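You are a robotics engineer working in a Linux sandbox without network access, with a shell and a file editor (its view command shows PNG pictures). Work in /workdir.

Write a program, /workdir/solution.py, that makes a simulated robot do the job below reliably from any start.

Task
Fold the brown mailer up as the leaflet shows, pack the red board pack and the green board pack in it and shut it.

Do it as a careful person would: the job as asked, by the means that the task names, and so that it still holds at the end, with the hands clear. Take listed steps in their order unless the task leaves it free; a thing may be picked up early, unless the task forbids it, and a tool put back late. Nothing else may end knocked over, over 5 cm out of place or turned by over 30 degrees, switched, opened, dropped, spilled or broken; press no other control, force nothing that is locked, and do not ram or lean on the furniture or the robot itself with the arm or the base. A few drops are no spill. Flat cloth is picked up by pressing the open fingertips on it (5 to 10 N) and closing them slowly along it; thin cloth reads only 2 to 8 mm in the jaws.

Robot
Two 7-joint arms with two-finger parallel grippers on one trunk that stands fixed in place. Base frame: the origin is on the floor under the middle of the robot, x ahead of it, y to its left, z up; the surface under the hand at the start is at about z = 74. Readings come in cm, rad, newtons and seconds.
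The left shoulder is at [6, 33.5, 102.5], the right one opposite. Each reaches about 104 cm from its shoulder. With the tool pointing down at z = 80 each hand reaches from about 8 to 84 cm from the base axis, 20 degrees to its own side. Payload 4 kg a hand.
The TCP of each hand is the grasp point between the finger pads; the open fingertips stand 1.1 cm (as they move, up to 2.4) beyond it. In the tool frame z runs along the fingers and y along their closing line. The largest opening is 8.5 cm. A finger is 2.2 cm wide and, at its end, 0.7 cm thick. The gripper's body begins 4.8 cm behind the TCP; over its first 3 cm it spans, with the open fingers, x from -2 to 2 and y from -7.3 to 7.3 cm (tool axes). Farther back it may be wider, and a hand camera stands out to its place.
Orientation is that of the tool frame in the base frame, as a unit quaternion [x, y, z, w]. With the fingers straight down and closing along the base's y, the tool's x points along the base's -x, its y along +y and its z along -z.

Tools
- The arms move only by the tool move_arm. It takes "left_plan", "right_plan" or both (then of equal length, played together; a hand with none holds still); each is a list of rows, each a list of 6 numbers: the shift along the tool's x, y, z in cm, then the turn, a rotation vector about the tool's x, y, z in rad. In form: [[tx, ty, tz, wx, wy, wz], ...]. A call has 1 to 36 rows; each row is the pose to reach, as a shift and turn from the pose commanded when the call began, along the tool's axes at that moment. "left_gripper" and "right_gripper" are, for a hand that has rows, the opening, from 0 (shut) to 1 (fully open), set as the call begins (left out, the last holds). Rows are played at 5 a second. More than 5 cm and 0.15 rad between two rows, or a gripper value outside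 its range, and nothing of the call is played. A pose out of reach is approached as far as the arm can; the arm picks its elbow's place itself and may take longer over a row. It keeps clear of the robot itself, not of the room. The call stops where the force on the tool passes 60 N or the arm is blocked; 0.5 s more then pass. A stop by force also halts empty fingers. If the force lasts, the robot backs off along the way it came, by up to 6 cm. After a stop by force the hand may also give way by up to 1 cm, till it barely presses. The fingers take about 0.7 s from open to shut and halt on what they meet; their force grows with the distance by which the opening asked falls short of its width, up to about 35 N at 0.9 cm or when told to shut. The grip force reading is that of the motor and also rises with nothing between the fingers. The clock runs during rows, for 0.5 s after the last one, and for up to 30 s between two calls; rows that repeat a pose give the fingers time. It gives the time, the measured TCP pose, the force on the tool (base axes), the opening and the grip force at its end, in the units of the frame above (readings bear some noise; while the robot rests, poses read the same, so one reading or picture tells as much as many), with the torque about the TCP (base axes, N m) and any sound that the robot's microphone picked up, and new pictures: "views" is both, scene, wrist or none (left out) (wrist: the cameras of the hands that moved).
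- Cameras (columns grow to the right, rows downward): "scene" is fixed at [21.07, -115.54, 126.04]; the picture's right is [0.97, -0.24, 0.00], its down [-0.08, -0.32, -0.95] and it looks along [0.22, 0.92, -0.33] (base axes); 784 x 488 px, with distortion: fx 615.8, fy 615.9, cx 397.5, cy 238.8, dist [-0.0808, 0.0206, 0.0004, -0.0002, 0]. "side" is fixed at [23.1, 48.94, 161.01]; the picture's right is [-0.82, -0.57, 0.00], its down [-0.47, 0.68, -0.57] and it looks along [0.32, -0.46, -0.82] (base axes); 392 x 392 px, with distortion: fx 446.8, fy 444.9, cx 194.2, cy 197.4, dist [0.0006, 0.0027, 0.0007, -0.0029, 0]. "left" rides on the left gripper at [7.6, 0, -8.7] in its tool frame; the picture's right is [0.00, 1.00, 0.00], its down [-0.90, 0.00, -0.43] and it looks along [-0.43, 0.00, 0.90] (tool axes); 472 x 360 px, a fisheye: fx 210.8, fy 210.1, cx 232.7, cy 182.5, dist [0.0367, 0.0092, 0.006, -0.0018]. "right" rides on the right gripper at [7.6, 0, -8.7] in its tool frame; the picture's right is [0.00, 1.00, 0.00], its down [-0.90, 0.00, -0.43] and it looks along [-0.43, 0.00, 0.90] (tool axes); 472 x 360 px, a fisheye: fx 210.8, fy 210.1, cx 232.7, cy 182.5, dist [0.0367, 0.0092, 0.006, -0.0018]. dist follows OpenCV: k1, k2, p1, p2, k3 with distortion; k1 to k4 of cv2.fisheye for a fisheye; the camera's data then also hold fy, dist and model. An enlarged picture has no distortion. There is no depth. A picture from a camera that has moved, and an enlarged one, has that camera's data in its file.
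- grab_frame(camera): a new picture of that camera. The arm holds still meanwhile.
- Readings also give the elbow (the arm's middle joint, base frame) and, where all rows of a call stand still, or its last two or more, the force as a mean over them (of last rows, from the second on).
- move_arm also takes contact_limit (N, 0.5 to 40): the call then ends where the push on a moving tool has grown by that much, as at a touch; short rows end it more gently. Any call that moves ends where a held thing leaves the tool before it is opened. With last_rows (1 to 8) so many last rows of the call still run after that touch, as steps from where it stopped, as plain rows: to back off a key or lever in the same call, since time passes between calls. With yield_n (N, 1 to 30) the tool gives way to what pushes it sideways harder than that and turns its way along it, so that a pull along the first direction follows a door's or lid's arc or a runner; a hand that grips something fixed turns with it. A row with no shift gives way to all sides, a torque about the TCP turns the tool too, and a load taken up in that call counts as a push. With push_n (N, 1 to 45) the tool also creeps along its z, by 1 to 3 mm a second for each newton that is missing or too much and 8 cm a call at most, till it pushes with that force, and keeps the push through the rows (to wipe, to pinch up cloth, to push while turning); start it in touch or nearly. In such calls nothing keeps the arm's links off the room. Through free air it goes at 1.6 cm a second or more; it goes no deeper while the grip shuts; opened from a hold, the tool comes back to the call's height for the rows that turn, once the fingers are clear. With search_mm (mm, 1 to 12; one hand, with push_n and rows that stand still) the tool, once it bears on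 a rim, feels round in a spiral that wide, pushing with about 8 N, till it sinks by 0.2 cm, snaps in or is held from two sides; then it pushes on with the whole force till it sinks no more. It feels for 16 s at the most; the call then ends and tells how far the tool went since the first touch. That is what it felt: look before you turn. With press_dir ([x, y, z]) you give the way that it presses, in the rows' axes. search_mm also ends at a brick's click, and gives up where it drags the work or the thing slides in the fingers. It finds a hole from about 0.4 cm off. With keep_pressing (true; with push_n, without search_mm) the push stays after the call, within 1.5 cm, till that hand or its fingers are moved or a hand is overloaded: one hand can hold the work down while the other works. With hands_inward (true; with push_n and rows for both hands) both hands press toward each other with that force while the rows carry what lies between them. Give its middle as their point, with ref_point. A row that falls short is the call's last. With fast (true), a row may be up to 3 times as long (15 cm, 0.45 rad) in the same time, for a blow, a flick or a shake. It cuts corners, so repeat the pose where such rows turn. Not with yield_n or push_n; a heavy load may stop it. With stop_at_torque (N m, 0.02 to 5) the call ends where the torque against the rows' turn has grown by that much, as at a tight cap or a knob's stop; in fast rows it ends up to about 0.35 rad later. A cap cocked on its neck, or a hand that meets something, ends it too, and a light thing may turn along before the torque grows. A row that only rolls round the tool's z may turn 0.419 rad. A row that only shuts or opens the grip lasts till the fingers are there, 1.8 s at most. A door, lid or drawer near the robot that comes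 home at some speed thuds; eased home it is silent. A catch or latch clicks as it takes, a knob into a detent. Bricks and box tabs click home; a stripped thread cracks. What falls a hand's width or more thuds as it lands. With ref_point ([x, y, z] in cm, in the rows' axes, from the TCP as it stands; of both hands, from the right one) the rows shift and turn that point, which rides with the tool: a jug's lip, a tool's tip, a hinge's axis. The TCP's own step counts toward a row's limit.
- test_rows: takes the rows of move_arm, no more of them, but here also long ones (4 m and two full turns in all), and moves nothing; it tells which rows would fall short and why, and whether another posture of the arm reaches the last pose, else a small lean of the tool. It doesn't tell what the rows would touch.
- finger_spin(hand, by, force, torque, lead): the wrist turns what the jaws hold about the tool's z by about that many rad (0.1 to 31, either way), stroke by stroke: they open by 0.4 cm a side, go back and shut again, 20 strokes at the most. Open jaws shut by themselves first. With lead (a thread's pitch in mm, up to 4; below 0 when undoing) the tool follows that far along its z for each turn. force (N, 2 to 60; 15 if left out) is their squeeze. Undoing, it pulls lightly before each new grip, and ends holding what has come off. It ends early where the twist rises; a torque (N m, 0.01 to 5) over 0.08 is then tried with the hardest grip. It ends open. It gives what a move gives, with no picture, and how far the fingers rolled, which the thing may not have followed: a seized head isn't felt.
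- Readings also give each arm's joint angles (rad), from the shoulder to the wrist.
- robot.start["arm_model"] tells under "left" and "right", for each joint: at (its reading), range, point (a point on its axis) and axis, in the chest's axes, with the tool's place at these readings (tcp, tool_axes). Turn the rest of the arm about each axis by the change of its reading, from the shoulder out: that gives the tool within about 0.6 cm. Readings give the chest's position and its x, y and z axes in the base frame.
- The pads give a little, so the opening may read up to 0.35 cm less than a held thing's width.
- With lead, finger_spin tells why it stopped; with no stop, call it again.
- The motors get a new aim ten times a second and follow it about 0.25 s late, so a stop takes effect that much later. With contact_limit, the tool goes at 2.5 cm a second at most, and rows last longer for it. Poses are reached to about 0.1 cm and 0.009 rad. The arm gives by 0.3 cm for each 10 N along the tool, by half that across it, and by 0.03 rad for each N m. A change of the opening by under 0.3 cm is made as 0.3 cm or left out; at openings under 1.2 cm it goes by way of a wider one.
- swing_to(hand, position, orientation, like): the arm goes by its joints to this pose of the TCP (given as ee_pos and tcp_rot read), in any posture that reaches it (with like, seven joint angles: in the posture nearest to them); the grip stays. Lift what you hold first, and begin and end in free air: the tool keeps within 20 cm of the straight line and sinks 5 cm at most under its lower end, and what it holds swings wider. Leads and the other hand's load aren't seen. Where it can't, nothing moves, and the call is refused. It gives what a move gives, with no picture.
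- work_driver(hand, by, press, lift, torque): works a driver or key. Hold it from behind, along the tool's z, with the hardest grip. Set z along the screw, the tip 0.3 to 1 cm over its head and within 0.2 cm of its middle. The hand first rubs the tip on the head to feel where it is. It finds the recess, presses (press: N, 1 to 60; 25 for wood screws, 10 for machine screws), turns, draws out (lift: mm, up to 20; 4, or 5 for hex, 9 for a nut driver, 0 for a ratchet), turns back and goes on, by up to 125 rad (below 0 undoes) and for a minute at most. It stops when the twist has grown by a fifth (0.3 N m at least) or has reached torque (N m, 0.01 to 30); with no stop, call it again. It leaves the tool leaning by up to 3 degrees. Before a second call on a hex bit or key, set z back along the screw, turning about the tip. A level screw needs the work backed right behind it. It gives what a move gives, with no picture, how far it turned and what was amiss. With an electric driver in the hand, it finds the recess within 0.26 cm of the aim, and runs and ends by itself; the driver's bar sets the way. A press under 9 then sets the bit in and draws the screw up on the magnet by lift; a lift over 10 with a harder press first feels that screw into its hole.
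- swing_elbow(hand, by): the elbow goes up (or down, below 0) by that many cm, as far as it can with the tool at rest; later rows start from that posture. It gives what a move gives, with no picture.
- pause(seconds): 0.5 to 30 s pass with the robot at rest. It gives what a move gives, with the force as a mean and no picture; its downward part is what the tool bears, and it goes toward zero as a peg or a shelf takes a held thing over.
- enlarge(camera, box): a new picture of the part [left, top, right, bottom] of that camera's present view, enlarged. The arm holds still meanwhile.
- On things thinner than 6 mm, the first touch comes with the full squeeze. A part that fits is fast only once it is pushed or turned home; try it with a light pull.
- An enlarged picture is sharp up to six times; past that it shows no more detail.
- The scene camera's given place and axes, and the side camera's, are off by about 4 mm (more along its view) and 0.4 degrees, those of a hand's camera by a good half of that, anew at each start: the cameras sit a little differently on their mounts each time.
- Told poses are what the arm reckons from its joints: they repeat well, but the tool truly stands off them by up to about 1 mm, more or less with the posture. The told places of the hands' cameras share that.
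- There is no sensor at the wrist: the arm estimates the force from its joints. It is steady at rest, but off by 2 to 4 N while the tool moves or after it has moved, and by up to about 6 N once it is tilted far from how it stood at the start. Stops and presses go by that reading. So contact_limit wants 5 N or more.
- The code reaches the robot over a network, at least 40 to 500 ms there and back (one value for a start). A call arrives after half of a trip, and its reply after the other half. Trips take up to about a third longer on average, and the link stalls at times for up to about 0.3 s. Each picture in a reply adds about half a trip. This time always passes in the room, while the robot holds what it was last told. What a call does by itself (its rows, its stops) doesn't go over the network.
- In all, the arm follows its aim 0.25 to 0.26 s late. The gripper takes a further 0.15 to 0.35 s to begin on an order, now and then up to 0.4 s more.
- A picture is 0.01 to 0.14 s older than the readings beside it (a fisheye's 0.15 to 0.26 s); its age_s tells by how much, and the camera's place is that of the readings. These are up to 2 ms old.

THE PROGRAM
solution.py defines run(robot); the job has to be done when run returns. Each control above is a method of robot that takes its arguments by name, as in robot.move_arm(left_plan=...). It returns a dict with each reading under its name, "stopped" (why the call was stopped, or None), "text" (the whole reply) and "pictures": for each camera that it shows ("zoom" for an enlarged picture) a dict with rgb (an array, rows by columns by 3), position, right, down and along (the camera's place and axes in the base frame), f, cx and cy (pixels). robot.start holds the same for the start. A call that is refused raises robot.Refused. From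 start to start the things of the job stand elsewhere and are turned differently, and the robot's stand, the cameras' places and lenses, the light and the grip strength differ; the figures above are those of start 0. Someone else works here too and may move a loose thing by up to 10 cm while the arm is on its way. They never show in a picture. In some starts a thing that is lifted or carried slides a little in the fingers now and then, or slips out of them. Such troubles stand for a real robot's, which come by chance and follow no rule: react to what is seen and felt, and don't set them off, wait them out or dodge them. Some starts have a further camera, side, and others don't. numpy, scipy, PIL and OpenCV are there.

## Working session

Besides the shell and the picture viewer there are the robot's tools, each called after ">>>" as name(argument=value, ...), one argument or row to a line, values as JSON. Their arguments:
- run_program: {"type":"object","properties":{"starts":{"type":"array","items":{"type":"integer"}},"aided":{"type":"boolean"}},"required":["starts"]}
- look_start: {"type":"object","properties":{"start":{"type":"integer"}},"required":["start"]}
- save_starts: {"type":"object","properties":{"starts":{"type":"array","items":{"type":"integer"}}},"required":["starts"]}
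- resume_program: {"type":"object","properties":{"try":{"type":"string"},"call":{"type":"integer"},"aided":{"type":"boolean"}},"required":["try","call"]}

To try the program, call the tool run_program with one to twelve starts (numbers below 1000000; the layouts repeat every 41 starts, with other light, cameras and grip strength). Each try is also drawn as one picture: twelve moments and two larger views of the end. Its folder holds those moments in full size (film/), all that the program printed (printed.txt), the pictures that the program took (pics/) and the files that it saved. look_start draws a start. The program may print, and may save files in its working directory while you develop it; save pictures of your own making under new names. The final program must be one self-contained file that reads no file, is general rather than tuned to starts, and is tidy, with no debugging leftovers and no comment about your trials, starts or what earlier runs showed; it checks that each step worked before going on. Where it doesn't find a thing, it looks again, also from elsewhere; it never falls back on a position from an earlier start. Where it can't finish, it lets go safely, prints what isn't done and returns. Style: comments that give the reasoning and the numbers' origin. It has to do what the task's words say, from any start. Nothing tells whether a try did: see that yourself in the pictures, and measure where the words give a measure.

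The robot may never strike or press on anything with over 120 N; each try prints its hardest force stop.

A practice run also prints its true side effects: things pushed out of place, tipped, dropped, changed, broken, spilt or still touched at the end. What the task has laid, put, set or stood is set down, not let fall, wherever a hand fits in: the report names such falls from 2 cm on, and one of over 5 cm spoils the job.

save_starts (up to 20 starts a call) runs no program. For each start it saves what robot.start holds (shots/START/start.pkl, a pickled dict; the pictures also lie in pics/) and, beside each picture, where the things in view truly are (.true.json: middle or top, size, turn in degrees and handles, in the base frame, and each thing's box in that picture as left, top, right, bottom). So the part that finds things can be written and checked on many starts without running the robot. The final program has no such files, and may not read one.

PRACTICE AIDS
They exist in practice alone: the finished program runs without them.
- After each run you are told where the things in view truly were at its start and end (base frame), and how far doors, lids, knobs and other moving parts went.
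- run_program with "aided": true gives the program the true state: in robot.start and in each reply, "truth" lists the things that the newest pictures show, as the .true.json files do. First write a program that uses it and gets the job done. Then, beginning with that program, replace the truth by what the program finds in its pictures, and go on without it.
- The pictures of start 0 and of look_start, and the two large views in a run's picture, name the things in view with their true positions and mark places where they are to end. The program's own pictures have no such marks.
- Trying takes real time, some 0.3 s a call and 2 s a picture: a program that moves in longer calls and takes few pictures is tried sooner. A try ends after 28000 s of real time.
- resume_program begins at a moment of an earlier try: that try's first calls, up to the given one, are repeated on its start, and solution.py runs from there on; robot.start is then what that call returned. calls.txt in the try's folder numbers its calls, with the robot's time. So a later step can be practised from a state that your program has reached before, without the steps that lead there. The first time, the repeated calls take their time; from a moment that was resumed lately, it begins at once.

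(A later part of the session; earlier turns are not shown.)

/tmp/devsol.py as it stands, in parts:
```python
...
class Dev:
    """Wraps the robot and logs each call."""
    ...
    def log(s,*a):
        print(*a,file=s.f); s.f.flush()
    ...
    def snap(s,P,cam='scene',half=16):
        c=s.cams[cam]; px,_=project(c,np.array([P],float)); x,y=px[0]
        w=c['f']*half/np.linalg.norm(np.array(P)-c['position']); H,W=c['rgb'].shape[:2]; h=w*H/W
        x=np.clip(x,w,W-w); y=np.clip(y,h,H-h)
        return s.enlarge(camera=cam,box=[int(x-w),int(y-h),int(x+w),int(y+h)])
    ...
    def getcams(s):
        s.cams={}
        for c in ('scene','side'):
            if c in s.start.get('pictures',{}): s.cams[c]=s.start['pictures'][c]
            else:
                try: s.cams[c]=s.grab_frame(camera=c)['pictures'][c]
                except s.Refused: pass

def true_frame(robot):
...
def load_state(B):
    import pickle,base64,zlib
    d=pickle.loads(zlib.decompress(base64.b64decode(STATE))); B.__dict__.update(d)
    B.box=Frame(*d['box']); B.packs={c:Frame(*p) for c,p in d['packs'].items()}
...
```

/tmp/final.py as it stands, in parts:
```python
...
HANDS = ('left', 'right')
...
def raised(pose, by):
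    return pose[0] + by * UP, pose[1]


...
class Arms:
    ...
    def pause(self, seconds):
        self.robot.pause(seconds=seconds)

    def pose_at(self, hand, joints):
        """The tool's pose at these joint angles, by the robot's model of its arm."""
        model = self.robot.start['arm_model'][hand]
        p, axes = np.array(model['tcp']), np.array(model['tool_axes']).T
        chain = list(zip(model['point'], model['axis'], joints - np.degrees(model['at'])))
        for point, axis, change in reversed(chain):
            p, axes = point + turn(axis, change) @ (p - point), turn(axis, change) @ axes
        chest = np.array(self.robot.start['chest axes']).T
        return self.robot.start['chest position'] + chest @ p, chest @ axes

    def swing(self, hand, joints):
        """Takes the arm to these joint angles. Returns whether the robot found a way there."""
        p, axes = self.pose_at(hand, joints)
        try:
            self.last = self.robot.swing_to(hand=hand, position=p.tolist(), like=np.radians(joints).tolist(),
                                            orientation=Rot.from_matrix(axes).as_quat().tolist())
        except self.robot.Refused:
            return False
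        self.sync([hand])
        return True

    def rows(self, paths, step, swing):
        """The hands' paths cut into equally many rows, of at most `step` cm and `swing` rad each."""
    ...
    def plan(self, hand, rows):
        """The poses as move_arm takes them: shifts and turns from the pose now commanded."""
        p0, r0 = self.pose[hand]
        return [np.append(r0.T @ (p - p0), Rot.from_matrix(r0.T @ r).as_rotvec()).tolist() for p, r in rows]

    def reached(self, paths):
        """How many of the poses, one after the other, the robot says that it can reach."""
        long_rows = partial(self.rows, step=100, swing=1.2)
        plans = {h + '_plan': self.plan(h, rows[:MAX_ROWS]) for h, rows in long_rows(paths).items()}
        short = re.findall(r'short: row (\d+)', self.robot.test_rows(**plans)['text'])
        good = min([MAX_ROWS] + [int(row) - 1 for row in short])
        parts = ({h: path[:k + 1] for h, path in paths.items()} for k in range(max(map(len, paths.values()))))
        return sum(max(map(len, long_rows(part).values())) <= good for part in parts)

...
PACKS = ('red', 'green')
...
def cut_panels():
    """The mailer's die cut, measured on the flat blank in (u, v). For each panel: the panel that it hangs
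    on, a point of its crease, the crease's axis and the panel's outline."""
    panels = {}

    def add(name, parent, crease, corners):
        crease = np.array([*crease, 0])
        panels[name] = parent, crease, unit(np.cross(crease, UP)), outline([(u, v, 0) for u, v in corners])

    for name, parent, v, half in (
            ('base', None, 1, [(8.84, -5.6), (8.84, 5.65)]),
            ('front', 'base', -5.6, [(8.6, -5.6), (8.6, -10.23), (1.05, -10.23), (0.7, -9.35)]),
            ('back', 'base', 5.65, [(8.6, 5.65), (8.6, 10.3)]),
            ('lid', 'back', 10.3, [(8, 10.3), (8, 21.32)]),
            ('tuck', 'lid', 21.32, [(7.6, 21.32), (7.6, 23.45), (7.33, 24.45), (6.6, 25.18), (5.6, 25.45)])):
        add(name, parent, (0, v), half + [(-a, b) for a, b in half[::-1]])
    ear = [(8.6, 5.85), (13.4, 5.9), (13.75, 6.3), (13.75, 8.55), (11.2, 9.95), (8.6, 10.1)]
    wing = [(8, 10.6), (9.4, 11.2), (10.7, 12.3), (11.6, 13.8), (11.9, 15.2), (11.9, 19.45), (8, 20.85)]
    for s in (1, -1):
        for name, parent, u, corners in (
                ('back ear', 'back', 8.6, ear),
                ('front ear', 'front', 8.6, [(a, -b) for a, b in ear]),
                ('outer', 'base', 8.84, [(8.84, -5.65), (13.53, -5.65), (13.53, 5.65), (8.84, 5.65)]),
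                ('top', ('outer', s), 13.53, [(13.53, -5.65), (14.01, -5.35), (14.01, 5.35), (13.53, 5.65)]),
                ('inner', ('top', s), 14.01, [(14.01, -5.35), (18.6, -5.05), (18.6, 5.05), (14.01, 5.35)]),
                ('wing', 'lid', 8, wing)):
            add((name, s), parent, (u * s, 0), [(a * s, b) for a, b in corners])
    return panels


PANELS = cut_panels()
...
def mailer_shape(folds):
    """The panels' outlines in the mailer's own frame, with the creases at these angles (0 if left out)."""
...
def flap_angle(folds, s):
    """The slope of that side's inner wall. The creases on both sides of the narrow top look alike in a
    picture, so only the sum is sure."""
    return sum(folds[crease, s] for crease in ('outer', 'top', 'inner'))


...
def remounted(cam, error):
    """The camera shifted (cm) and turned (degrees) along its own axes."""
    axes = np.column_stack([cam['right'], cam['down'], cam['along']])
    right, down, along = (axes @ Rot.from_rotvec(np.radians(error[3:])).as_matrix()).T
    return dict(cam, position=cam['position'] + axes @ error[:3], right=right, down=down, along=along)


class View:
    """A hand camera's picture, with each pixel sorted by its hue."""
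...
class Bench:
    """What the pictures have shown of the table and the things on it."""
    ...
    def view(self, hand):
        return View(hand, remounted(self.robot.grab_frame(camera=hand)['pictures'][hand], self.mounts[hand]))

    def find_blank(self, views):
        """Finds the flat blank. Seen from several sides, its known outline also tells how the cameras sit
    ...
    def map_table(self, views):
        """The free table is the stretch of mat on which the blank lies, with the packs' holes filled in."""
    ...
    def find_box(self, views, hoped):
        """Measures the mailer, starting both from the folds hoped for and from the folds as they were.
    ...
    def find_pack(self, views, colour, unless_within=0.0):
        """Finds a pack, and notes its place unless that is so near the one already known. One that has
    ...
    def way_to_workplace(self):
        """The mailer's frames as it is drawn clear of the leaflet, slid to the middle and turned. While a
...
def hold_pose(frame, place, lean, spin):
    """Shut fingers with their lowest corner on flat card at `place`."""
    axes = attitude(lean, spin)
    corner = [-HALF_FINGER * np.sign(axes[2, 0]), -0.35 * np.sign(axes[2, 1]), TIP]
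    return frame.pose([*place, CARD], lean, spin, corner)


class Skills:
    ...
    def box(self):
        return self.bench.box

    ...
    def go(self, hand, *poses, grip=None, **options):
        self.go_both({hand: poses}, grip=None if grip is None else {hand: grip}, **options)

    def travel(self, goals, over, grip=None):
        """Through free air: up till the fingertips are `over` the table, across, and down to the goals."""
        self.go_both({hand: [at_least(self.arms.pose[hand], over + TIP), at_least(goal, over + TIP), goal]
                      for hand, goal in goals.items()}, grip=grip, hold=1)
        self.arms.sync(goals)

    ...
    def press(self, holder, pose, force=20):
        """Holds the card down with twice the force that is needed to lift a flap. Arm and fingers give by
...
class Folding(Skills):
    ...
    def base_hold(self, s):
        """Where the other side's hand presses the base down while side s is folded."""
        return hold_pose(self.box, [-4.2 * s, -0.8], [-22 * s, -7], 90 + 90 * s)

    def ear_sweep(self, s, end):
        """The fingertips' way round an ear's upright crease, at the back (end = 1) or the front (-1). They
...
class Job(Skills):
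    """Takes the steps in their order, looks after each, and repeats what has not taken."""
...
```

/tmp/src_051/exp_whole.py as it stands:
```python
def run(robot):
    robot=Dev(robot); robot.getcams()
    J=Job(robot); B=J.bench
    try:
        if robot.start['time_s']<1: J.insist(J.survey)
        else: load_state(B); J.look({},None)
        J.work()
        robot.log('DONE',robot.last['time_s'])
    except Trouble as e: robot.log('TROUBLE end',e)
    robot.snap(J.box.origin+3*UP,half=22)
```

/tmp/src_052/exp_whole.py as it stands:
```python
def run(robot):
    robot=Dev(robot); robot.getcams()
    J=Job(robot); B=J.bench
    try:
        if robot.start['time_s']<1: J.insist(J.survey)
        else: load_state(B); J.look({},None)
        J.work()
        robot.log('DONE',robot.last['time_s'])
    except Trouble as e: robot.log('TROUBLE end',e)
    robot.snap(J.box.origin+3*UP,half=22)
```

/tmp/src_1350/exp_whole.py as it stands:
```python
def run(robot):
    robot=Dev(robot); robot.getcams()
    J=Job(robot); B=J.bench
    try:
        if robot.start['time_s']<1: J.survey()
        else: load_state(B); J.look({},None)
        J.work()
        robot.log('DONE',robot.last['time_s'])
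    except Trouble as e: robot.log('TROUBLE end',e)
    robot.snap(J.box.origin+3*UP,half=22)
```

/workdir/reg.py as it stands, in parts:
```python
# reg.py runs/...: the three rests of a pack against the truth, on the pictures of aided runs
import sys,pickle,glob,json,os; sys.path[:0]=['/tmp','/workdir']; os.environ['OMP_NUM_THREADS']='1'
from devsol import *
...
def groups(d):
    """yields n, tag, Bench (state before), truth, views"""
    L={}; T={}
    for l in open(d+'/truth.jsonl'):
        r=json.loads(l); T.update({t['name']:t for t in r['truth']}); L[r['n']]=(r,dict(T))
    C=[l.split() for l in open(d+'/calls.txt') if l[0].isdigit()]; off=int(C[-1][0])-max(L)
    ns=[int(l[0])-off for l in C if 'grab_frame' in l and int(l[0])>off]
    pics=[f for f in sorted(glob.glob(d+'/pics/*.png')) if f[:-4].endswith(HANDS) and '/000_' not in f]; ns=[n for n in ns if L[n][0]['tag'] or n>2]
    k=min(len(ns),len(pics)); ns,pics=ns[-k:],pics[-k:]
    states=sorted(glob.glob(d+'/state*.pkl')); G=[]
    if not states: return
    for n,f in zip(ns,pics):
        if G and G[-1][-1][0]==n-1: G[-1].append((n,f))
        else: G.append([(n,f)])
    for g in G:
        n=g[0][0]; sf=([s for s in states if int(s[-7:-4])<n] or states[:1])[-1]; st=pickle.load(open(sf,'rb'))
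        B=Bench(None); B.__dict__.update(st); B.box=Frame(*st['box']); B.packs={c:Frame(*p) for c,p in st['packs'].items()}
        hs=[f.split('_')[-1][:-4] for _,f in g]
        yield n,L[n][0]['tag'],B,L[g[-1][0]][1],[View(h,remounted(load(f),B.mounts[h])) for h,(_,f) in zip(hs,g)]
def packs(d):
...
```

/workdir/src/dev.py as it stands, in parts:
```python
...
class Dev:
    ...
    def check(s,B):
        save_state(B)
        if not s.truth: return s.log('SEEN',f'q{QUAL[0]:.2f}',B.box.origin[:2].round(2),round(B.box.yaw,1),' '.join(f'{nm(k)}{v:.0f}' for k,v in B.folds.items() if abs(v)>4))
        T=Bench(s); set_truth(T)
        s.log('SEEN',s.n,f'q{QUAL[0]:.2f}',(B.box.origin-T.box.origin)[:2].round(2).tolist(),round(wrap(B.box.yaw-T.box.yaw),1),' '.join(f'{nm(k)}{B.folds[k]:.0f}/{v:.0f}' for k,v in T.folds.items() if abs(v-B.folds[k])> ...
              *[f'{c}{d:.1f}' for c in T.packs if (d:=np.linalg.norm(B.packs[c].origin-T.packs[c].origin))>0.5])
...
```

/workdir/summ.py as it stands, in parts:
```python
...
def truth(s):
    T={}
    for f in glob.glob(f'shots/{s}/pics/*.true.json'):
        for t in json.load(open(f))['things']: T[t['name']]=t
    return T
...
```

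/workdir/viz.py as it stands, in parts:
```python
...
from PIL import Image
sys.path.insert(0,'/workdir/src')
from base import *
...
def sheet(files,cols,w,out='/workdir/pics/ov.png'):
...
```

```bash
cd /workdir && cat viz.py | head -30; cat > rep.py <<'E'
# rep.py: the looks of a tidy run, offline
import sys,glob,re,os,json; sys.path[:0]=['/tmp','/workdir']; os.environ['OMP_NUM_THREADS']='1'
from final import *
from PIL import Image
cv2.setNumThreads(1)
def load(f):
    c=json.load(open(f[:-4]+'.json')); c['rgb']=np.array(Image.open(f).convert('RGB')); c['position']=np.array(c['position']); return c
def looks(d):
    """Bench after the survey, and for each step: its call string, first call, the two files"""
    L=[l.split() for l in open(d+'/calls.txt') if l[0].isdigit()]
    s=''.join({'move_arm':'.','grab_frame':'G','pause':'P','swing_to':'S','test_rows':'T'}.get(l[3],'?') for l in L)
    pics=[f for f in sorted(glob.glob(d+'/pics/*.png')) if '/000_' not in f and 'zoom' not in f]
    at=dict(zip([i for i,c in enumerate(s) if c=='G'],pics))
    hand=lambda f:f.split('_')[-1][:-4]
    S=[(m[0],m.start()+1,[at[m.end()-3],at[m.end()-2]]) for m in re.finditer(r'.*?GG\.',s)]
    S=[x for x in S if all(hand(f) in HANDS for f in x[2])]
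    B=Bench(None); V=[View(hand(f),load(f)) for x in S[:3] for f in x[2]]
    assert B.find_blank(V); B.map_table(V)
    return B,S[3:],lambda fs:[View(hand(f),remounted(load(f),B.mounts[hand(f)])) for f in fs]
def nm(k): return k if isinstance(k,str) else k[0].replace(' ','')+('+' if k[1]>0 else '-')+':'
def show(B): return f'{B.box.origin[:2].round(1)} {B.box.yaw:.0f} '+' '.join(f'{nm(k)}{v:.0f}' for k,v in B.folds.items() if abs(v)>4)
E
cat > /tmp/a1.py <<'E'
import sys; sys.path.insert(0,'/workdir')
from rep import *
def f(d):
    try:
        B,S,V=looks(d); out=[]
        k=[i for i,x in enumerate(S) if 'P' in x[0]]
        nt=sum('T' in x[0] for x in S[:k[0]])
        B.find_box(V(S[k[1]][2]),{'front':87,'back':87})
        h=lambda s:dict(zip(PANELS,mailer_shape(B.folds)))['inner',s][:,2].max()
        a=[(round(flap_angle(B.folds,s)),round(h(s),1)) for s in (-1,1)]; b0=B.box
        r=[]
        for j,s in ((1,-1),(2,1)):
            B.find_box(V(S[k[1]+j][2]),{('back ear',s):90,('front ear',s):90})
            r.append((round(flap_angle(B.folds,s)),round(float(np.linalg.norm(B.box.origin-b0.origin)),1),round(B.box.yaw-b0.yaw))); b0=B.box
        return d[5:],nt,a,r
    except Exception as e: return d,repr(e)
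from multiprocessing import Pool
for r in Pool(2).imap(f,sys.argv[1:]): print(*r,flush=True)
E
time python3 /tmp/a1.py runs/079_* runs/080_* | sed 's/np.float64//g'
```

```text
import json,glob,sys,numpy as np,cv2
from PIL import Image
sys.path.insert(0,'/workdir/src')
from base import *
def load(f):
    c=json.load(open(f[:-4]+'.json')); c['rgb']=np.array(Image.open(f).convert('RGB')); return c
def rect(cam,c,yaw,ur,vr,res,z):
    u=np.arange(ur[0],ur[1],res); v=np.arange(vr[1],vr[0],-res)
    U,V=np.meshgrid(u,v); a=np.radians(yaw)
    P=np.stack([c[0]+U*np.cos(a)-V*np.sin(a),c[1]+U*np.sin(a)+V*np.cos(a),U*0+z],-1)
    px,ok=project(cam,P)
    im=cv2.remap(cam['rgb'],px[...,0].astype('f'),px[...,1].astype('f'),cv2.INTER_CUBIC); im[~ok]=0
    return im
def sheet(files,cols,w,out='/workdir/pics/ov.png'):
    ims=[Image.open(f).convert('RGB') if isinstance(f,str) else Image.fromarray(f) for f in files]
    h=max(int(w*i.size[1]/i.size[0]) for i in ims)
    W=Image.new('RGB',(w*cols,h*((len(ims)+cols-1)//cols)))
    from PIL import ImageDraw
    for i,im in enumerate(ims):
        im=im.resize((w,int(w*im.size[1]/im.size[0])),Image.LANCZOS)
        if isinstance(files[i],str): ImageDraw.Draw(im).text((3,3),files[i].split('/')[-1][:-4],fill=(255,255,0))
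        W.paste(im,((i%cols)*w,(i//cols)*h))
    W.save(out)
079_start8201 1 [(0, (0.1)), (0, (0.1))] [(0, 0.0, 0), (0, 0.0, 0)]
079_start8202 2 [(28, (2.3)), (1, (0.2))] [(29, 0.1, 0), (2, 0.1, 0)]
079_start8203 1 [(21, (2.0)), (0, (0.1))] [(23, 0.1, 0), (1, 0.1, 0)]
079_start8204 1 [(0, (0.1)), (0, (0.1))] [(0, 0.0, 0), (0, 0.0, 0)]
079_start8206 2 [(0, (0.1)), (0, (0.1))] [(0, 0.0, 0), (0, 0.0, 0)]
079_start8207 2 [(0, (0.1)), (0, (0.1))] [(0, 0.0, 0), (0, 0.0, 0)]
079_start8212 2 [(27, (2.2)), (1, (0.2))] [(26, 0.1, 0), (1, 0.1, 0)]
079_start8213 3 [(0, (0.1)), (0, (0.1))] [(0, 0.0, 0), (0, 0.0, 0)]
079_start8221 2 [(0, (0.1)), (0, (0.1))] [(0, 0.0, 0), (0, 7.4, 12)]
079_start8229 2 [(14, (2.4)), (0, (0.1))] [(14, 0.0, 0), (1, 0.2, 0)]
079_start8230 1 [(0, (0.1)), (0, (0.1))] [(1, 8.5, -33), (13, 0.0, 0)]
079_start8237 2 [(0, (0.1)), (0, (0.1))] [(0, 0.0, 0), (0, 0.0, 0)]
080_start29 2 [(14, (2.5)), (0, (0.1))] [(14, 0.0, 0), (1, 0.2, 0)]
080_start4112 2 [(0, (0.1)), (0, (0.1))] [(0, 0.0, 0), (0, 0.0, 0)]
080_start8208 2 [(0, (0.1)), (0, (0.1))] [(0, 0.0, 0), (0, 0.0, 0)]
080_start8214 1 [(0, (0.1)), (0, (0.1))] [(0, 0.0, 0), (0, 0.0, 0)]
080_start8222 1 [(0, (0.1)), (0, (0.1))] [(0, 0.0, 0), (0, 0.0, 0)]
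080_start8224 2 [(0, (0.1)), (0, (0.1))] [(0, 0.0, 0), (0, 0.0, 0)]
080_start8226 2 [(1, (0.1)), (30, (2.4))] [(1, 0.1, 0), (93, 5.2, -25)]
080_start8228 1 [(0, (0.1)), (0, (0.1))] [(0, 0.0, 0), (0, 0.0, 0)]
080_start8232 2 [(0, (0.1)), (0, (0.1))] [(0, 0.0, 0), (0, 0.0, 0)]
080_start8234 2 [(28, (2.2)), (1, (0.2))] [(28, 0.1, 0), (2, 0.1, 0)]
080_start8238 1 [(30, (2.3)), (1, (0.2))] [(30, 0.1, 0), (2, 0.1, 0)]
080_start8240 2 [(0, (0.1)), (0, (0.1))] [(0, 0.0, 0), (0, 0.0, 0)]
real	4m2.212s
user	7m21.187s
sys	0m1.609s
```

```bash
cd /workdir && cat > /tmp/a2.py <<'E'
import sys; sys.path.insert(0,'/workdir')
from rep import *
import final
_m=final.match_mailer
def mm(v,s,f):
    r=_m(v,s,f); print('  ',np.round(s,1),round(r[0],2),r[1].origin.round(1),round(r[1].yaw)); return r
final.match_mailer=mm
for d in sys.argv[1:]:
    B,S,V=looks(d); print(show(B))
    k=[i for i,x in enumerate(S) if 'P' in x[0]]
    print(S[k[1]])
    print(B.find_box(V(S[k[1]][2]),{'front':87,'back':87}),show(B))
E
python3 /tmp/a2.py runs/079_start8201 runs/079_start8204
```

```text
[64.8 -6.6] 79 
('....G.....P.....GG.', 85, ['runs/079_start8201/pics/126_left.png', 'runs/079_start8201/pics/127_right.png'])
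   [64.8 -6.6 78.7] 0.05 [65.  -7.5 74. ] 77
   [64.8 -6.6 78.7] 0.06 [61.3 -8.2 74. ] 73
   [ 44.5   0.  225. ] 0.16 [46.   0.9 74. ] 224
   [ 43.5   0.5 140. ] 0.14 [44.5  0.8 74. ] 135
False [64.8 -6.6] 79 
[54.7 -3.6] 312 
('....G.....P.....GG.', 86, ['runs/079_start8204/pics/129_left.png', 'runs/079_start8204/pics/130_right.png'])
   [ 54.7  -3.6 312.3] 0.09 [51.7 -2.6 74. ] 312
   [ 54.7  -3.6 312.3] 0.07 [50.2 -4.3 74. ] 311
   [ 40.5   0.  315. ] 0.16 [41.7 -0.4 74. ] 317
   [40.   0.5 45. ] 0.11 [41.6  2.5 74. ] 49
False [54.7 -3.6] 312 
```

```bash
cd /workdir && sed -i "s/        B.find_box(V(S\[k\[1\]\]\[2\]),{'front':87,'back':87})/        B.box=B.way_to_workplace()[-1]; assert B.find_box(V(S[k[1]][2]),{'front':87,'back':87}); ff=[[round(B.folds[c,s]) for c in ('outer','top','inner')] for s in (-1,1)]+[round(B.folds['back']),B.box.origin[:2].round(1).tolist(),round(B.box.yaw)]/; s/return d\[5:\],nt,a,r/return d[5:],nt,a,r,ff/" /tmp/a1.py && time python3 /tmp/a1.py runs/079_* runs/080_* | sed 's/np.float64//g'; ls runs | grep -E "start(26|67|4126|108|149|190|231)$"; python3 -c "
import glob
for d in sorted(glob.glob('/workdir/runs/*')):
    n=int(d.split('start')[-1])
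    if n%41==8226%41: print(d)"
```

```text
079_start8201 1 [(1, (0.1)), (28, (2.2))] [(1, 0.1, 0), (27, 0.1, 0)] [[0, 0, 0], [0, 0, 28], 87, [53.9, -1.0], 89]
079_start8202 2 [(28, (2.3)), (1, (0.2))] [(28, 0.1, 0), (2, 0.1, 0)] [[0, 0, 29], [0, 0, 0], 87, [50.1, 1.1], 92]
079_start8203 1 [(21, (2.0)), (1, (0.1))] [(23, 0.1, 0), (1, 0.1, 0)] [[0, 21, 0], [0, 0, 0], 87, [50.7, 0.9], 91]
079_start8204 1 [(29, (2.3)), (1, (0.2))] [(29, 0.1, 0), (1, 0.1, 0)] [[0, 0, 30], [0, 0, 0], 86, [49.8, 0.8], 450]
079_start8206 2 [(0, (0.1)), (29, (2.3))] [(1, 0.1, 0), (29, 0.1, 0)] [[0, 0, 0], [0, 0, 29], 88, [53.8, -1.1], 89]
079_start8207 2 [(0, (0.1)), (27, (2.2))] [(1, 0.1, 0), (27, 0.1, 0)] [[0, 0, 0], [0, 0, 28], 88, [50.1, -1.2], 88]
079_start8212 2 [(27, (2.2)), (1, (0.2))] [(26, 0.1, 0), (1, 0.1, 0)] [[0, 0, 28], [0, 0, 0], 86, [53.0, 1.2], 450]
079_start8213 3 [(28, (2.2)), (1, (0.1))] [(28, 0.1, 0), (1, 0.4, -2)] [[0, 0, 29], [0, 0, 0], 87, [53.7, 1.0], 451]
079_start8221 2 [(0, (0.1)), (23, (2.1))] [(1, 0.1, 0), (24, 0.1, 0)] [[0, 0, 0], [1, 22, 0], 86, [53.2, -1.1], 88]
079_start8229 2 [(0, (0.1)), (29, (2.3))] [(1, 0.1, 0), (29, 0.1, 0)] [[0, 0, 0], [0, 0, 29], 88, [53.9, -1.1], 88]
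079_start8230 1 [(29, (2.3)), (1, (0.2))] [(28, 0.1, 0), (1, 0.1, 0)] [[0, 0, 29], [0, 0, 0], 88, [50.0, 0.9], 450]
079_start8237 2 [(0, (0.1)), (27, (2.1))] [(1, 0.1, 0), (27, 0.1, 0)] [[0, 0, 0], [0, 0, 28], 86, [50.2, -0.9], 89]
080_start29 2 [(0, (0.1)), (30, (2.4))] [(1, 0.1, 0), (30, 0.1, 0)] [[0, 0, 0], [0, 0, 30], 87, [53.6, -1.1], 89]
080_start4112 2 [(28, (2.2)), (1, (0.2))] [(28, 0.1, 0), (2, 0.1, 0)] [[0, 0, 29], [0, 0, 0], 87, [53.8, 1.2], 451]
080_start8208 2 [(0, (0.1)), (30, (2.3))] [(1, 0.1, 0), (30, 0.1, 0)] [[0, 0, 0], [0, 0, 30], 87, [50.3, -1.0], 88]
080_start8214 1 [(31, (2.4)), (1, (0.2))] [(32, 0.1, 0), (2, 0.1, 0)] [[0, 0, 32], [0, 0, 0], 89, [50.3, 1.0], 91]
080_start8222 1 [(29, (2.3)), (1, (0.2))] [(28, 0.1, 0), (1, 0.1, 1)] [[0, 0, 29], [0, 0, 0], 88, [50.3, 0.8], 92]
080_start8224 2 [(0, (0.1)), (28, (2.2))] [(1, 0.1, 0), (29, 0.1, 0)] [[0, 0, 0], [0, 0, 29], 88, [50.0, -0.9], 88]
080_start8226 2 [(1, (0.1)), (30, (2.4))] [(1, 0.1, 0), (93, 5.2, -25)] [[0, 0, 0], [0, 0, 30], 88, [50.0, -0.8], 89]
080_start8228 1 [(0, (0.1)), (21, (2.0))] [(0, 0.1, 0), (23, 0.1, 0)] [[0, 0, 0], [1, 21, 0], 87, [53.8, -1.0], 88]
080_start8232 2 [(1, (0.1)), (29, (2.3))] [(1, 0.1, 0), (31, 0.1, 0)] [[0, 0, 0], [0, 0, 29], 88, [53.9, -1.0], 88]
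080_start8234 2 [(28, (2.2)), (1, (0.2))] [(28, 0.1, 0), (2, 0.1, 0)] [[0, 0, 29], [0, 0, 0], 88, [50.3, 0.9], 91]
080_start8238 1 [(30, (2.3)), (1, (0.2))] [(30, 0.1, 0), (2, 0.1, 0)] [[0, 0, 30], [0, 0, 0], 88, [49.9, 0.6], 450]
080_start8240 2 [(1, (0.2)), (31, (2.4))] [(1, 0.1, 0), (30, 0.1, 0)] [[0, 0, 0], [0, 0, 31], 88, [54.0, -1.3], 87]
064_start26
/workdir/runs/064_start26
/workdir/runs/080_start8226
real	0m58.639s
user	1m51.905s
sys	0m1.022s
```

```bash
cd /workdir && cat > /tmp/a3.py <<'E'
import sys; sys.path.insert(0,'/workdir')
from rep import *
import pickle
d='runs/080_start8226'
B,S,V=looks(d); B.box=B.way_to_workplace()[-1]
k=[i for i,x in enumerate(S) if 'P' in x[0]]
E=lambda s:{('back ear',s):90,('front ear',s):90}
hop=[{'front':87,'back':87},E(-1),E(1),{},E(1),{},E(1),{},E(1),{}]
for j,h in enumerate(hop):
    x=S[k[1]+j]; v=V(x[2]); ok=B.find_box(v,h); n=x[1]+len(x[0])-1
    if j==0:
        for c in PACKS: print(B.find_pack(v,c))
    print(n,ok,show(B))
    D={k_:v for k_,v in B.__dict__.items() if k_ not in('robot','doubted')}; D['box']=(B.box.origin,B.box.yaw); D['packs']={c:(p.origin,p.yaw) for c,p in B.packs.items()}
    pickle.dump(D,open(f'/tmp/s8226_{n}.pkl','wb'))
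E
python3 /tmp/a3.py; ./st /tmp/s8226_157.pkl; cat src/exp_whole.py | tail -15
cat > /tmp/x1.py <<'E'
def run(robot):
    robot=Dev(robot); robot.getcams(); J=Job(robot); load_state(J.bench); F=J.folding
    robot.tag='ears'; robot.grab_frame(camera='side'); robot.pause(seconds=0.5); robot.snap(J.box.at([13,0,3]),'side',half=14)
    sw=F.ear_sweep(1,1)
    robot.log('box',J.box.origin,J.box.yaw,true_frame(robot).origin,true_frame(robot).yaw,sw[0][0])
    for p in J.arms.rows({'left':sw[1:]},1.5,0.14)['left']:
        F.go('left',p,views='wrist')
    robot.snap(J.box.at([13,0,3]),'side',half=14)
E
./inj "$(cat /tmp/x1.py)"
```

```text
True
True
137 True [50.  -0.8] 89 front87 back88 frontear+:-12 inner+:30 backear-:8 frontear-:-12
157 True [50.1 -0.9] 89 front81 back88 frontear+:-8 inner+:30 backear-:92 frontear-:100
177 True [50.2 -6.1] 64 front84 back91 frontear+:-8 top+:61 inner+:32 wing+:60 backear-:92 frontear-:96
189 True [50.2 -0.1] 89 front81 back90 frontear+:-8 top+:49 inner+:36 wing+:50 backear-:92 frontear-:100
206 True [53.1 -3.2] 61 front76 back90 frontear+:-8 outer+:25 top+:46 inner+:35 wing+:51 backear-:92 frontear-:100 top-:6
218 True [50.2  0. ] 89 front81 back89 frontear+:-8 top+:48 inner+:37 wing+:52 backear-:88 frontear-:100
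238 True [50.3 -4.6] 65 front84 back90 frontear+:-8 top+:62 inner+:38 wing+:61 backear-:92 frontear-:96
250 True [50.1 -0. ] 90 front81 back89 frontear+:-8 top+:60 inner+:37 wing+:59 backear-:88 frontear-:100
270 True [52.  -2.9] 79 front84 back80 tuck13 backear+:90 frontear+:90 top+:62 inner+:39 wing+:60 backear-:92 frontear-:100
282 True [50.2 -0. ] 90 front81 back80 backear+:90 frontear+:90 top+:62 inner+:39 wing+:75 backear-:88 frontear-:96
def run(robot):
    robot=Dev(robot); robot.getcams()
    J=Job(robot)
    if robot.start['time_s']>1:
        load_state(J.bench); J.survey=lambda:J.look(Step('',None))
        J.arms.clicks=sum(2*(J.bench.folds['outer',s]>80) for s in (1,-1))-globals().get('UNHEARD',0)
    J.work()
    robot.log('DONE',robot.last['time_s'],J.bench.folds['lid']>85)
    robot.snap(J.box.origin+3*UP,half=22)
```

>>> resume_program(
  try="080_start8226",
  call=162,
  aided=true,
)

```text
start 8226: the program ran to its end; ended at 350 s after 20 calls; force stops 0; side effects: pk box is still touched; pk box right back ear is still touched; pk box lid is still touched; pk box right dust is still touched; pk box does not stay where it was left; picture: runs/081_start8226/film.png
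truly, at the start (base frame, cm): brown mailer middle [47.7, 14.1, 74.1], turned 174.0 degrees; red board pack middle [62.3, 26.6, 75.0], turned -103.0 degrees; brown mailer inside top [47.6, 13.7, 74.2], turned 174.0 degrees; green board pack middle [55.0, -24.9, 75.0], turned 74.0 degrees; brown mailer tuck flap middle [45.1, -9.1, 74.1], turned to -0.0 degrees (shut 90.0, open 0.0); brown mailer left lid wing middle [55.6, -2.9, 74.1], turned to 0.0 degrees (shut 90.0, open 0.0); brown mailer lid middle [46.0, -1.6, 74.1], turned to -0.0 degrees (shut 90.0, open 0.0); brown mailer front wall middle [48.5, 22.0, 74.1], turned to 0.0 degrees (shut 90.0, open 0.0); brown mailer right front ear middle [37.6, 23.0, 74.1], turned to -0.0 degrees (shut 90.0, open 0.0); brown mailer left front ear middle [59.5, 20.7, 74.1], turned to -0.0 degrees (shut 90.0, open 0.0); brown mailer left back ear middle [57.8, 5.2, 74.1], turned to 0.0 degrees (shut 90.0, open 0.0); brown mailer back wall middle [46.8, 6.2, 74.1], turned to -0.0 degrees (shut 90.0, open 0.0); brown mailer right outer wall middle [36.5, 15.3, 74.1], turned to -0.0 degrees (shut 90.0, open 0.0); brown mailer right lid wing middle [36.3, -0.8, 74.1], turned to 0.0 degrees (shut 90.0, open 0.0); brown mailer left outer wall middle [58.8, 12.9, 74.1], turned to -0.0 degrees (shut 90.0, open 0.0); brown mailer right wall top middle [34.0, 15.6, 74.1], turned to 0.0 degrees (shut 90.0, open 0.0)
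truly, at the end (base frame, cm): brown mailer middle [52.8, -2.6, 74.6], turned 64.0 degrees; red board pack middle [62.4, 29.0, 75.0], turned -102.0 degrees; brown mailer inside top [52.5, -2.4, 74.7], turned 64.0 degrees; green board pack middle [60.6, -26.0, 75.0], turned 73.0 degrees; brown mailer right back ear middle [52.5, 9.7, 77.5], turned to -3.3 degrees (shut 90.0, open 0.0); brown mailer left front ear middle [51.9, -12.0, 76.4], turned to 87.6 degrees (shut 90.0, open 0.0); brown mailer left back ear middle [46.0, -9.1, 76.3], turned to 87.0 degrees (shut 90.0, open 0.0); brown mailer front wall middle [57.9, -5.3, 76.9], turned to 86.4 degrees (shut 90.0, open 0.0); brown mailer back wall middle [47.7, -0.3, 77.0], turned to 89.3 degrees (shut 90.0, open 0.0); brown mailer left outer wall middle [47.9, -12.6, 74.1], turned to 3.9 degrees (shut 90.0, open 0.0); brown mailer right lid wing middle [54.3, 4.9, 84.6], turned to 91.0 degrees (shut 90.0, open 0.0); brown mailer right outer wall middle [57.8, 7.4, 75.5], turned to 4.5 degrees (shut 90.0, open 0.0); brown mailer right wall top middle [58.9, 9.7, 75.9], turned to 0.6 degrees (shut 90.0, open 0.0); brown mailer lid middle [49.2, -1.5, 84.5], turned to 21.1 degrees (shut 90.0, open 0.0); brown mailer right inner wall middle [59.9, 11.6, 77.2], turned to 24.2 degrees (shut 90.0, open 0.0); brown mailer left wall top middle [46.7, -15.0, 74.1], turned to 0.8 degrees (shut 90.0, open 0.0)
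truly, parts that move: brown mailer tuck flap turns from 90 (shut) to 0 (open) degrees: -0 at the start, -0.4 to 4.1 on the way, 0.9 at the end; brown mailer left lid wing turns from 90 (shut) to 0 (open) degrees: 0 at the start, -1 to 0.5 on the way, -1 at the end; brown mailer lid turns from 90 (shut) to 0 (open) degrees: -0 at the start, -0 to 21.1 on the way, 21.1 at the end; brown mailer front wall turns from 90 (shut) to 0 (open) degrees: 0 at the start, 0 to 148.7 on the way, 86.4 at the end; brown mailer right front ear turns from 90 (shut) to 0 (open) degrees: -0 at the start, -27.5 to 0.2 on the way, -11.1 at the end; brown mailer left front ear turns from 90 (shut) to 0 (open) degrees: -0 at the start, -27.5 to 155.5 on the way, 87.6 at the end; brown mailer left back ear turns from 90 (shut) to 0 (open) degrees: 0 at the start, -24.1 to 153.7 on the way, 87 at the end; brown mailer back wall turns from 90 (shut) to 0 (open) degrees: -0 at the start, -0 to 150.7 on the way, 89.3 at the end
```

```bash
cd /workdir; ./lg - x; ls runs/081_start8226/pics; python3 -c "
from viz import *
f=sorted(glob.glob('runs/081_start8226/pics/*.png'))
z=[x for x in f if 'zoom' in x]; l=[x for x in f if 'left' in x][-16:]
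sheet(z+l[0:14:2],3,480)"
```

```text
0 star  L:[41.4,12.8,77.3]f[0,-2,4]o0.0 R:[50.8,-5.0,76.7]f[-4,0,18]o0.0 [50.2,-0.8] y89 F87 B88 lbe87 lfe88 rbe-9 ro2 ri25 
4 paus EARS R:[50.9,-5.0,76.7] 
box [50.11958195 -0.89298512 74.        ] 88.63961450573548 [50.20147635 -0.79744759 74.        ] 88.77001020235681 [41.3647677  12.85315911 77.30447303]
6 L:[42.8,13.0,77.3]f[-2,-2,1] 
7 L:[43.4,13.1,77.4]f[-6,-2,1] B92 rbe-2 
8 L:[44.3,13.3,77.5]f[-6,-2,5] R:[51.0,-5.0,76.7] [50.6,-0.7] y86 
9 L:[45.1,13.1,77.6]f[-9,2,3] R:[51.1,-5.0,76.7]f[-1,-1,18] [50.8,-0.8] y84 ro4 
10 L:[46.4,12.9,77.7]f[-4,-2,5] R:[51.3,-5.0,76.8] [51.2,-0.8] y81 rw2 
11 L:[47.0,12.4,77.8]f[-6,3,4] [51.5,-0.8] y79 L5 rw5 
12 L:[47.6,11.9,77.9] R:[51.4,-5.1,76.7]f[2,0,16] [51.7,-0.8] y77 L9 rw8 
13 L:[48.1,11.3,77.9] [51.9,-0.8] y75 L11 rw18 
14 L:[48.6,10.8,77.8]f[-7,7,8] R:[51.4,-5.2,76.7] [52.2,-1.0] y73 rw45 
15 L:[49.0,10.2,77.8]f[-3,9,6] R:[51.5,-5.2,76.7] [52.4,-1.2] y71 rbe-4 rw79 
16 L:[49.6,9.9,78.0]f[2,20,12] R:[51.6,-5.5,76.8]f[5,-6,19] [52.6,-1.6,74.2] y68 t1 L14 rw77 
17 L:[50.3,9.5,78.5]f[7,34,19] R:[51.6,-6.0,76.9]f[2,-13,20] [52.8,-2.2,74.4] y65 t2 L16 rbe-6 lo2 rw93 
18 L:[50.5,9.1,78.8]f[12,42,24] R:[51.6,-6.2,76.9]f[0,-19,22] [52.9,-2.4,74.5] y64 t3 rw91 
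19 L:[50.5,9.0,79.0]f[13,47,27] R:[51.5,-6.3,77.0]f[-1,-22,24] [52.8,-2.6,74.6] y64 t4 B90 L21 rbe-3 lo4 
199_scene.json
199_scene.png
200_side.json
200_side.png
201_side.json
201_side.png
203_zoom.json
203_zoom.png
204_left.json
204_left.png
205_left.json
205_left.png
206_left.json
206_left.png
207_left.json
207_left.png
208_left.json
208_left.png
209_left.json
209_left.png
210_left.json
210_left.png
211_left.json
211_left.png
212_left.json
212_left.png
213_left.json
213_left.png
214_left.json
214_left.png
215_left.json
215_left.png
216_left.json
216_left.png
217_left.json
217_left.png
218_zoom.json
218_zoom.png
```

View /workdir/pics/ov.png

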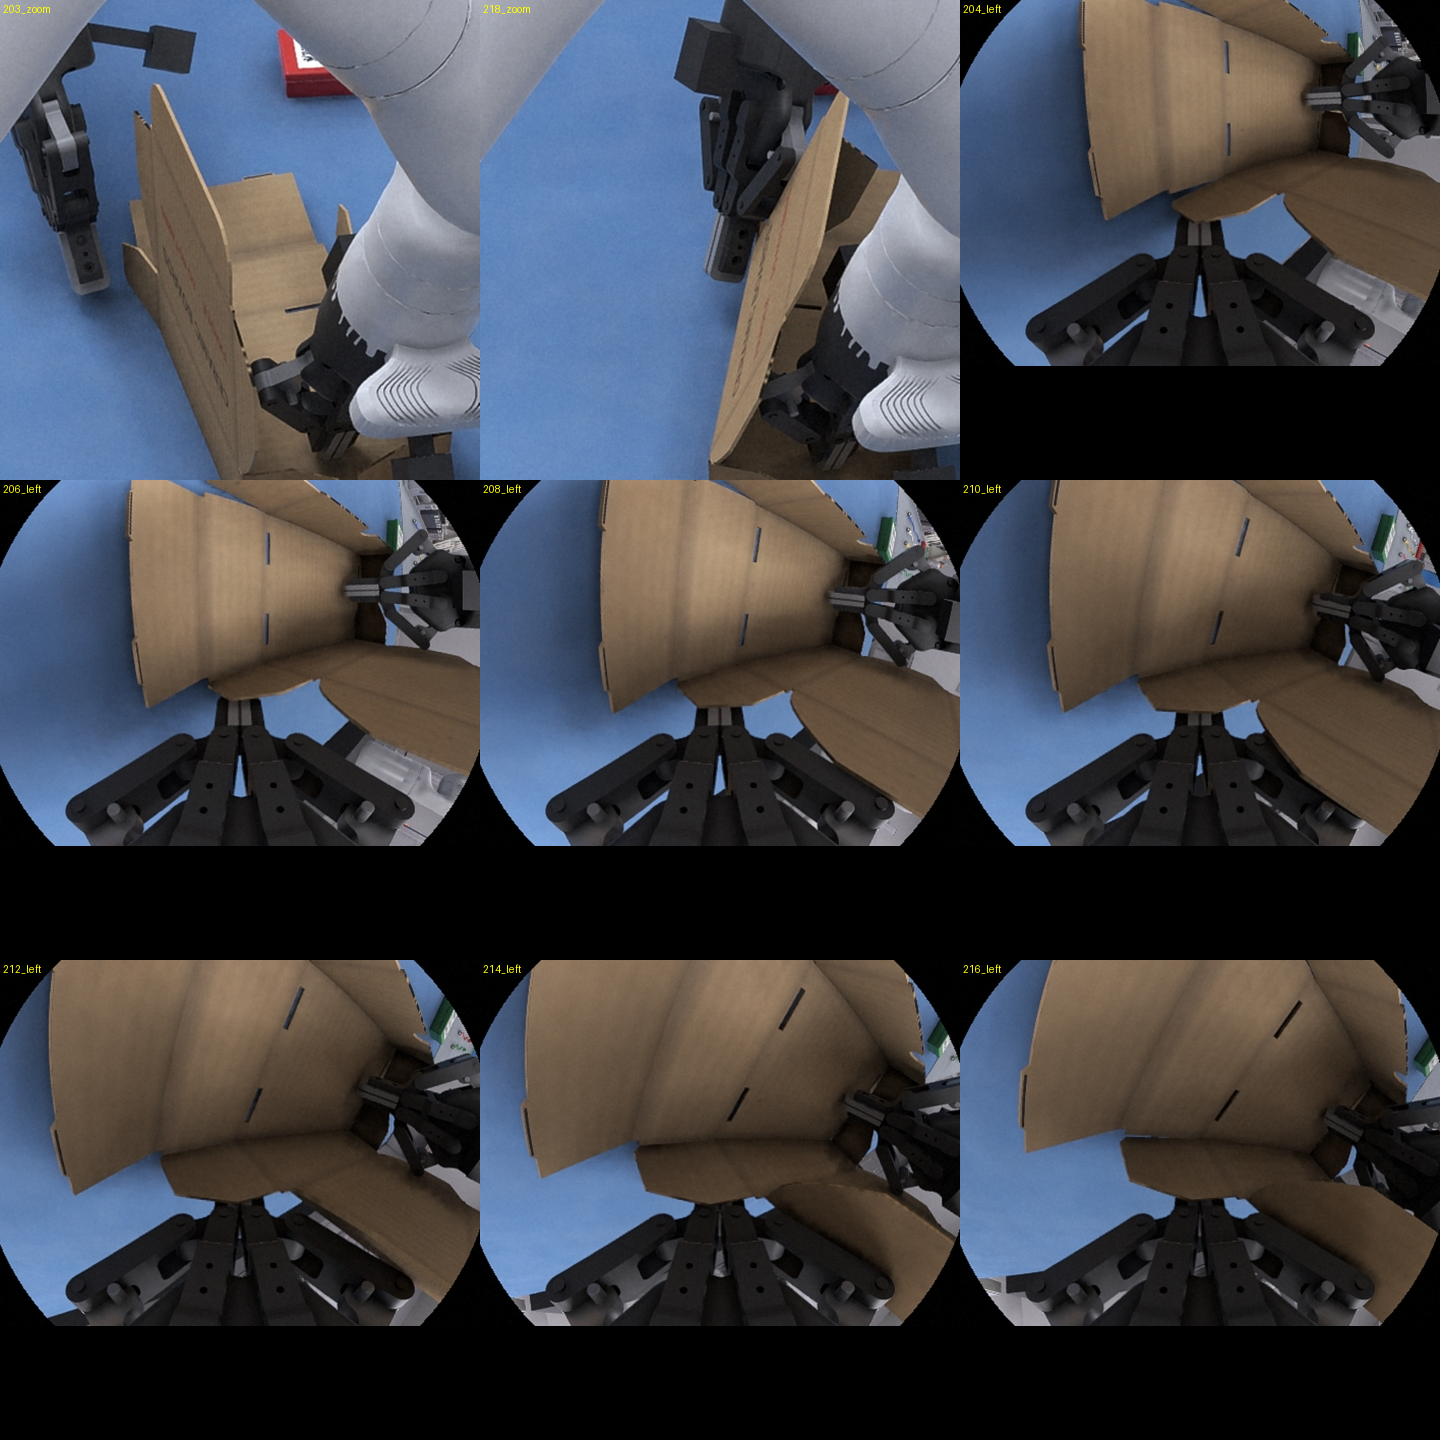

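```bash
cd /workdir && cat > /tmp/a4.py <<'E'
import glob,json
for d in sorted(glob.glob('/workdir/runs/*/truth.jsonl')):
    T={}; mx={'left':0,'right':0}; out=[]; last=None; seen=set()
    for l in open(d):
        r=json.loads(l); T.update({t['name']:t for t in r['truth']})
        for s in mx:
            t=T.get(f'brown mailer {s} outer wall')
            if t: mx[s]=max(mx[s],t['now'])
        if r['tag'] in('front','back','ears1','ears-1') and r['tag'] not in seen and T:
            seen.add(r['tag'])
            g=lambda s:T.get(f'brown mailer {s} outer wall',{}).get('now')
            out.append(f"{r['tag']}:{g('left')},{g('right')}"+(f" mx{mx['left']},{mx['right']}" if r['tag']=='front' else ''))
    if len(out)>2: print(d.split('/')[-2],*out)
E
python3 /tmp/a4.py | tail -70; grep -o '"name": "brown mailer right outer wall"[^}]*' runs/081_start8226/truth.jsonl | head -3
```

```text
059_start52 front:0.4,0.6 mx12.8,13.5 back:0.0,0.1 ears-1:-0.0,-0.0 ears1:0.0,0.0
059_start59 front:0.9,0.9 mx0.9,14.3 back:0.0,0.3 ears-1:-0.0,0.0 ears1:0.0,0.0
059_start91 front:0.8,0.5 mx0.9,13.6 back:0.0,0.2 ears-1:-0.0,-0.0 ears1:0.0,0.0
059_start94 front:0.7,0.6 mx13.2,0.9 back:0.1,0.0 ears-1:-0.0,-0.0 ears1:0.1,0.0
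065_start29 front:0.9,0.5 mx0.9,12.2 back:0.0,0.2 ears-1:-0.0,-0.0 ears1:0.0,0.0
070_start21 front:0.8,0.4 mx1.0,12.1 back:0.0,0.2 ears-1:-0.0,-0.0 ears1:0.0,0.0
070_start4110 front:0.9,0.4 mx1.0,13.8 back:0.0,0.1 ears-1:-0.0,-0.0 ears1:0.0,0.0
070_start4112 front:0.5,0.7 mx11.0,0.9 back:0.2,0.0 ears-1:-0.0,-0.0 ears1:0.0,0.0
070_start4113 front:1.2,0.7 mx12.2,1.0 back:0.7,0.0 ears-1:0.0,-0.0 ears1:0.0,0.0
"name": "brown mailer right outer wall", "centre": [50.4, 10.4, 74.2], "moves": "turns", "axis": [1.0, -0.02, 0.0], "pivot": [50.4, 8.0, 74.1], "now": 2.3, "shut_open": [90.0, 0.0]
"name": "brown mailer right outer wall", "centre": [50.4, 10.4, 74.2], "moves": "turns", "axis": [1.0, -0.02, 0.0], "pivot": [50.4, 8.0, 74.1], "now": 2.3, "shut_open": [90.0, 0.0]
"name": "brown mailer right outer wall", "centre": [50.4, 10.4, 74.2], "moves": "turns", "axis": [1.0, -0.02, 0.0], "pivot": [50.4, 8.0, 74.1], "now": 2.3, "shut_open": [90.0, 0.0]
```

```bash
cd /workdir && cat > /tmp/x1.py <<'E'
def ang(robot,what):
    robot.pause(seconds=0.5); robot.grab_frame(camera='side'); robot.pause(seconds=0.5)
    robot.log(what,[robot.truth['brown mailer right '+k]['now'] for k in ('outer wall','wall top','inner wall')])
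def run(robot):
    robot=Dev(robot); robot.getcams(); J=Job(robot); load_state(J.bench); F=J.folding
    robot.tag='ears'; ang(robot,'free')
    hold=F.base_hold(1)
    F.travel({'right':raised(hold,1.5)},7.5,grip={'right':0}); F.press('right',hold); ang(robot,'held')
    p=hold_pose(J.box,[13,0],[5,-6],-90)
    F.travel({'left':raised(p,1.5)},7.5,grip={'left':0}); F.press('left',p); ang(robot,'pressed'); robot.pause(seconds=5)
    F.go('left',raised(p,3)); ang(robot,'after')
    p=hold_pose(J.box,[10,0],[15,-6],-90)
    F.travel({'left':raised(p,1.5)},3,grip={'left':0}); F.press('left',p,40); ang(robot,'pressed'); robot.pause(seconds=10)
    F.go('left',raised(p,3)); ang(robot,'after')
E
./inj "$(cat /tmp/x1.py)"
```

```text
(no output)
```

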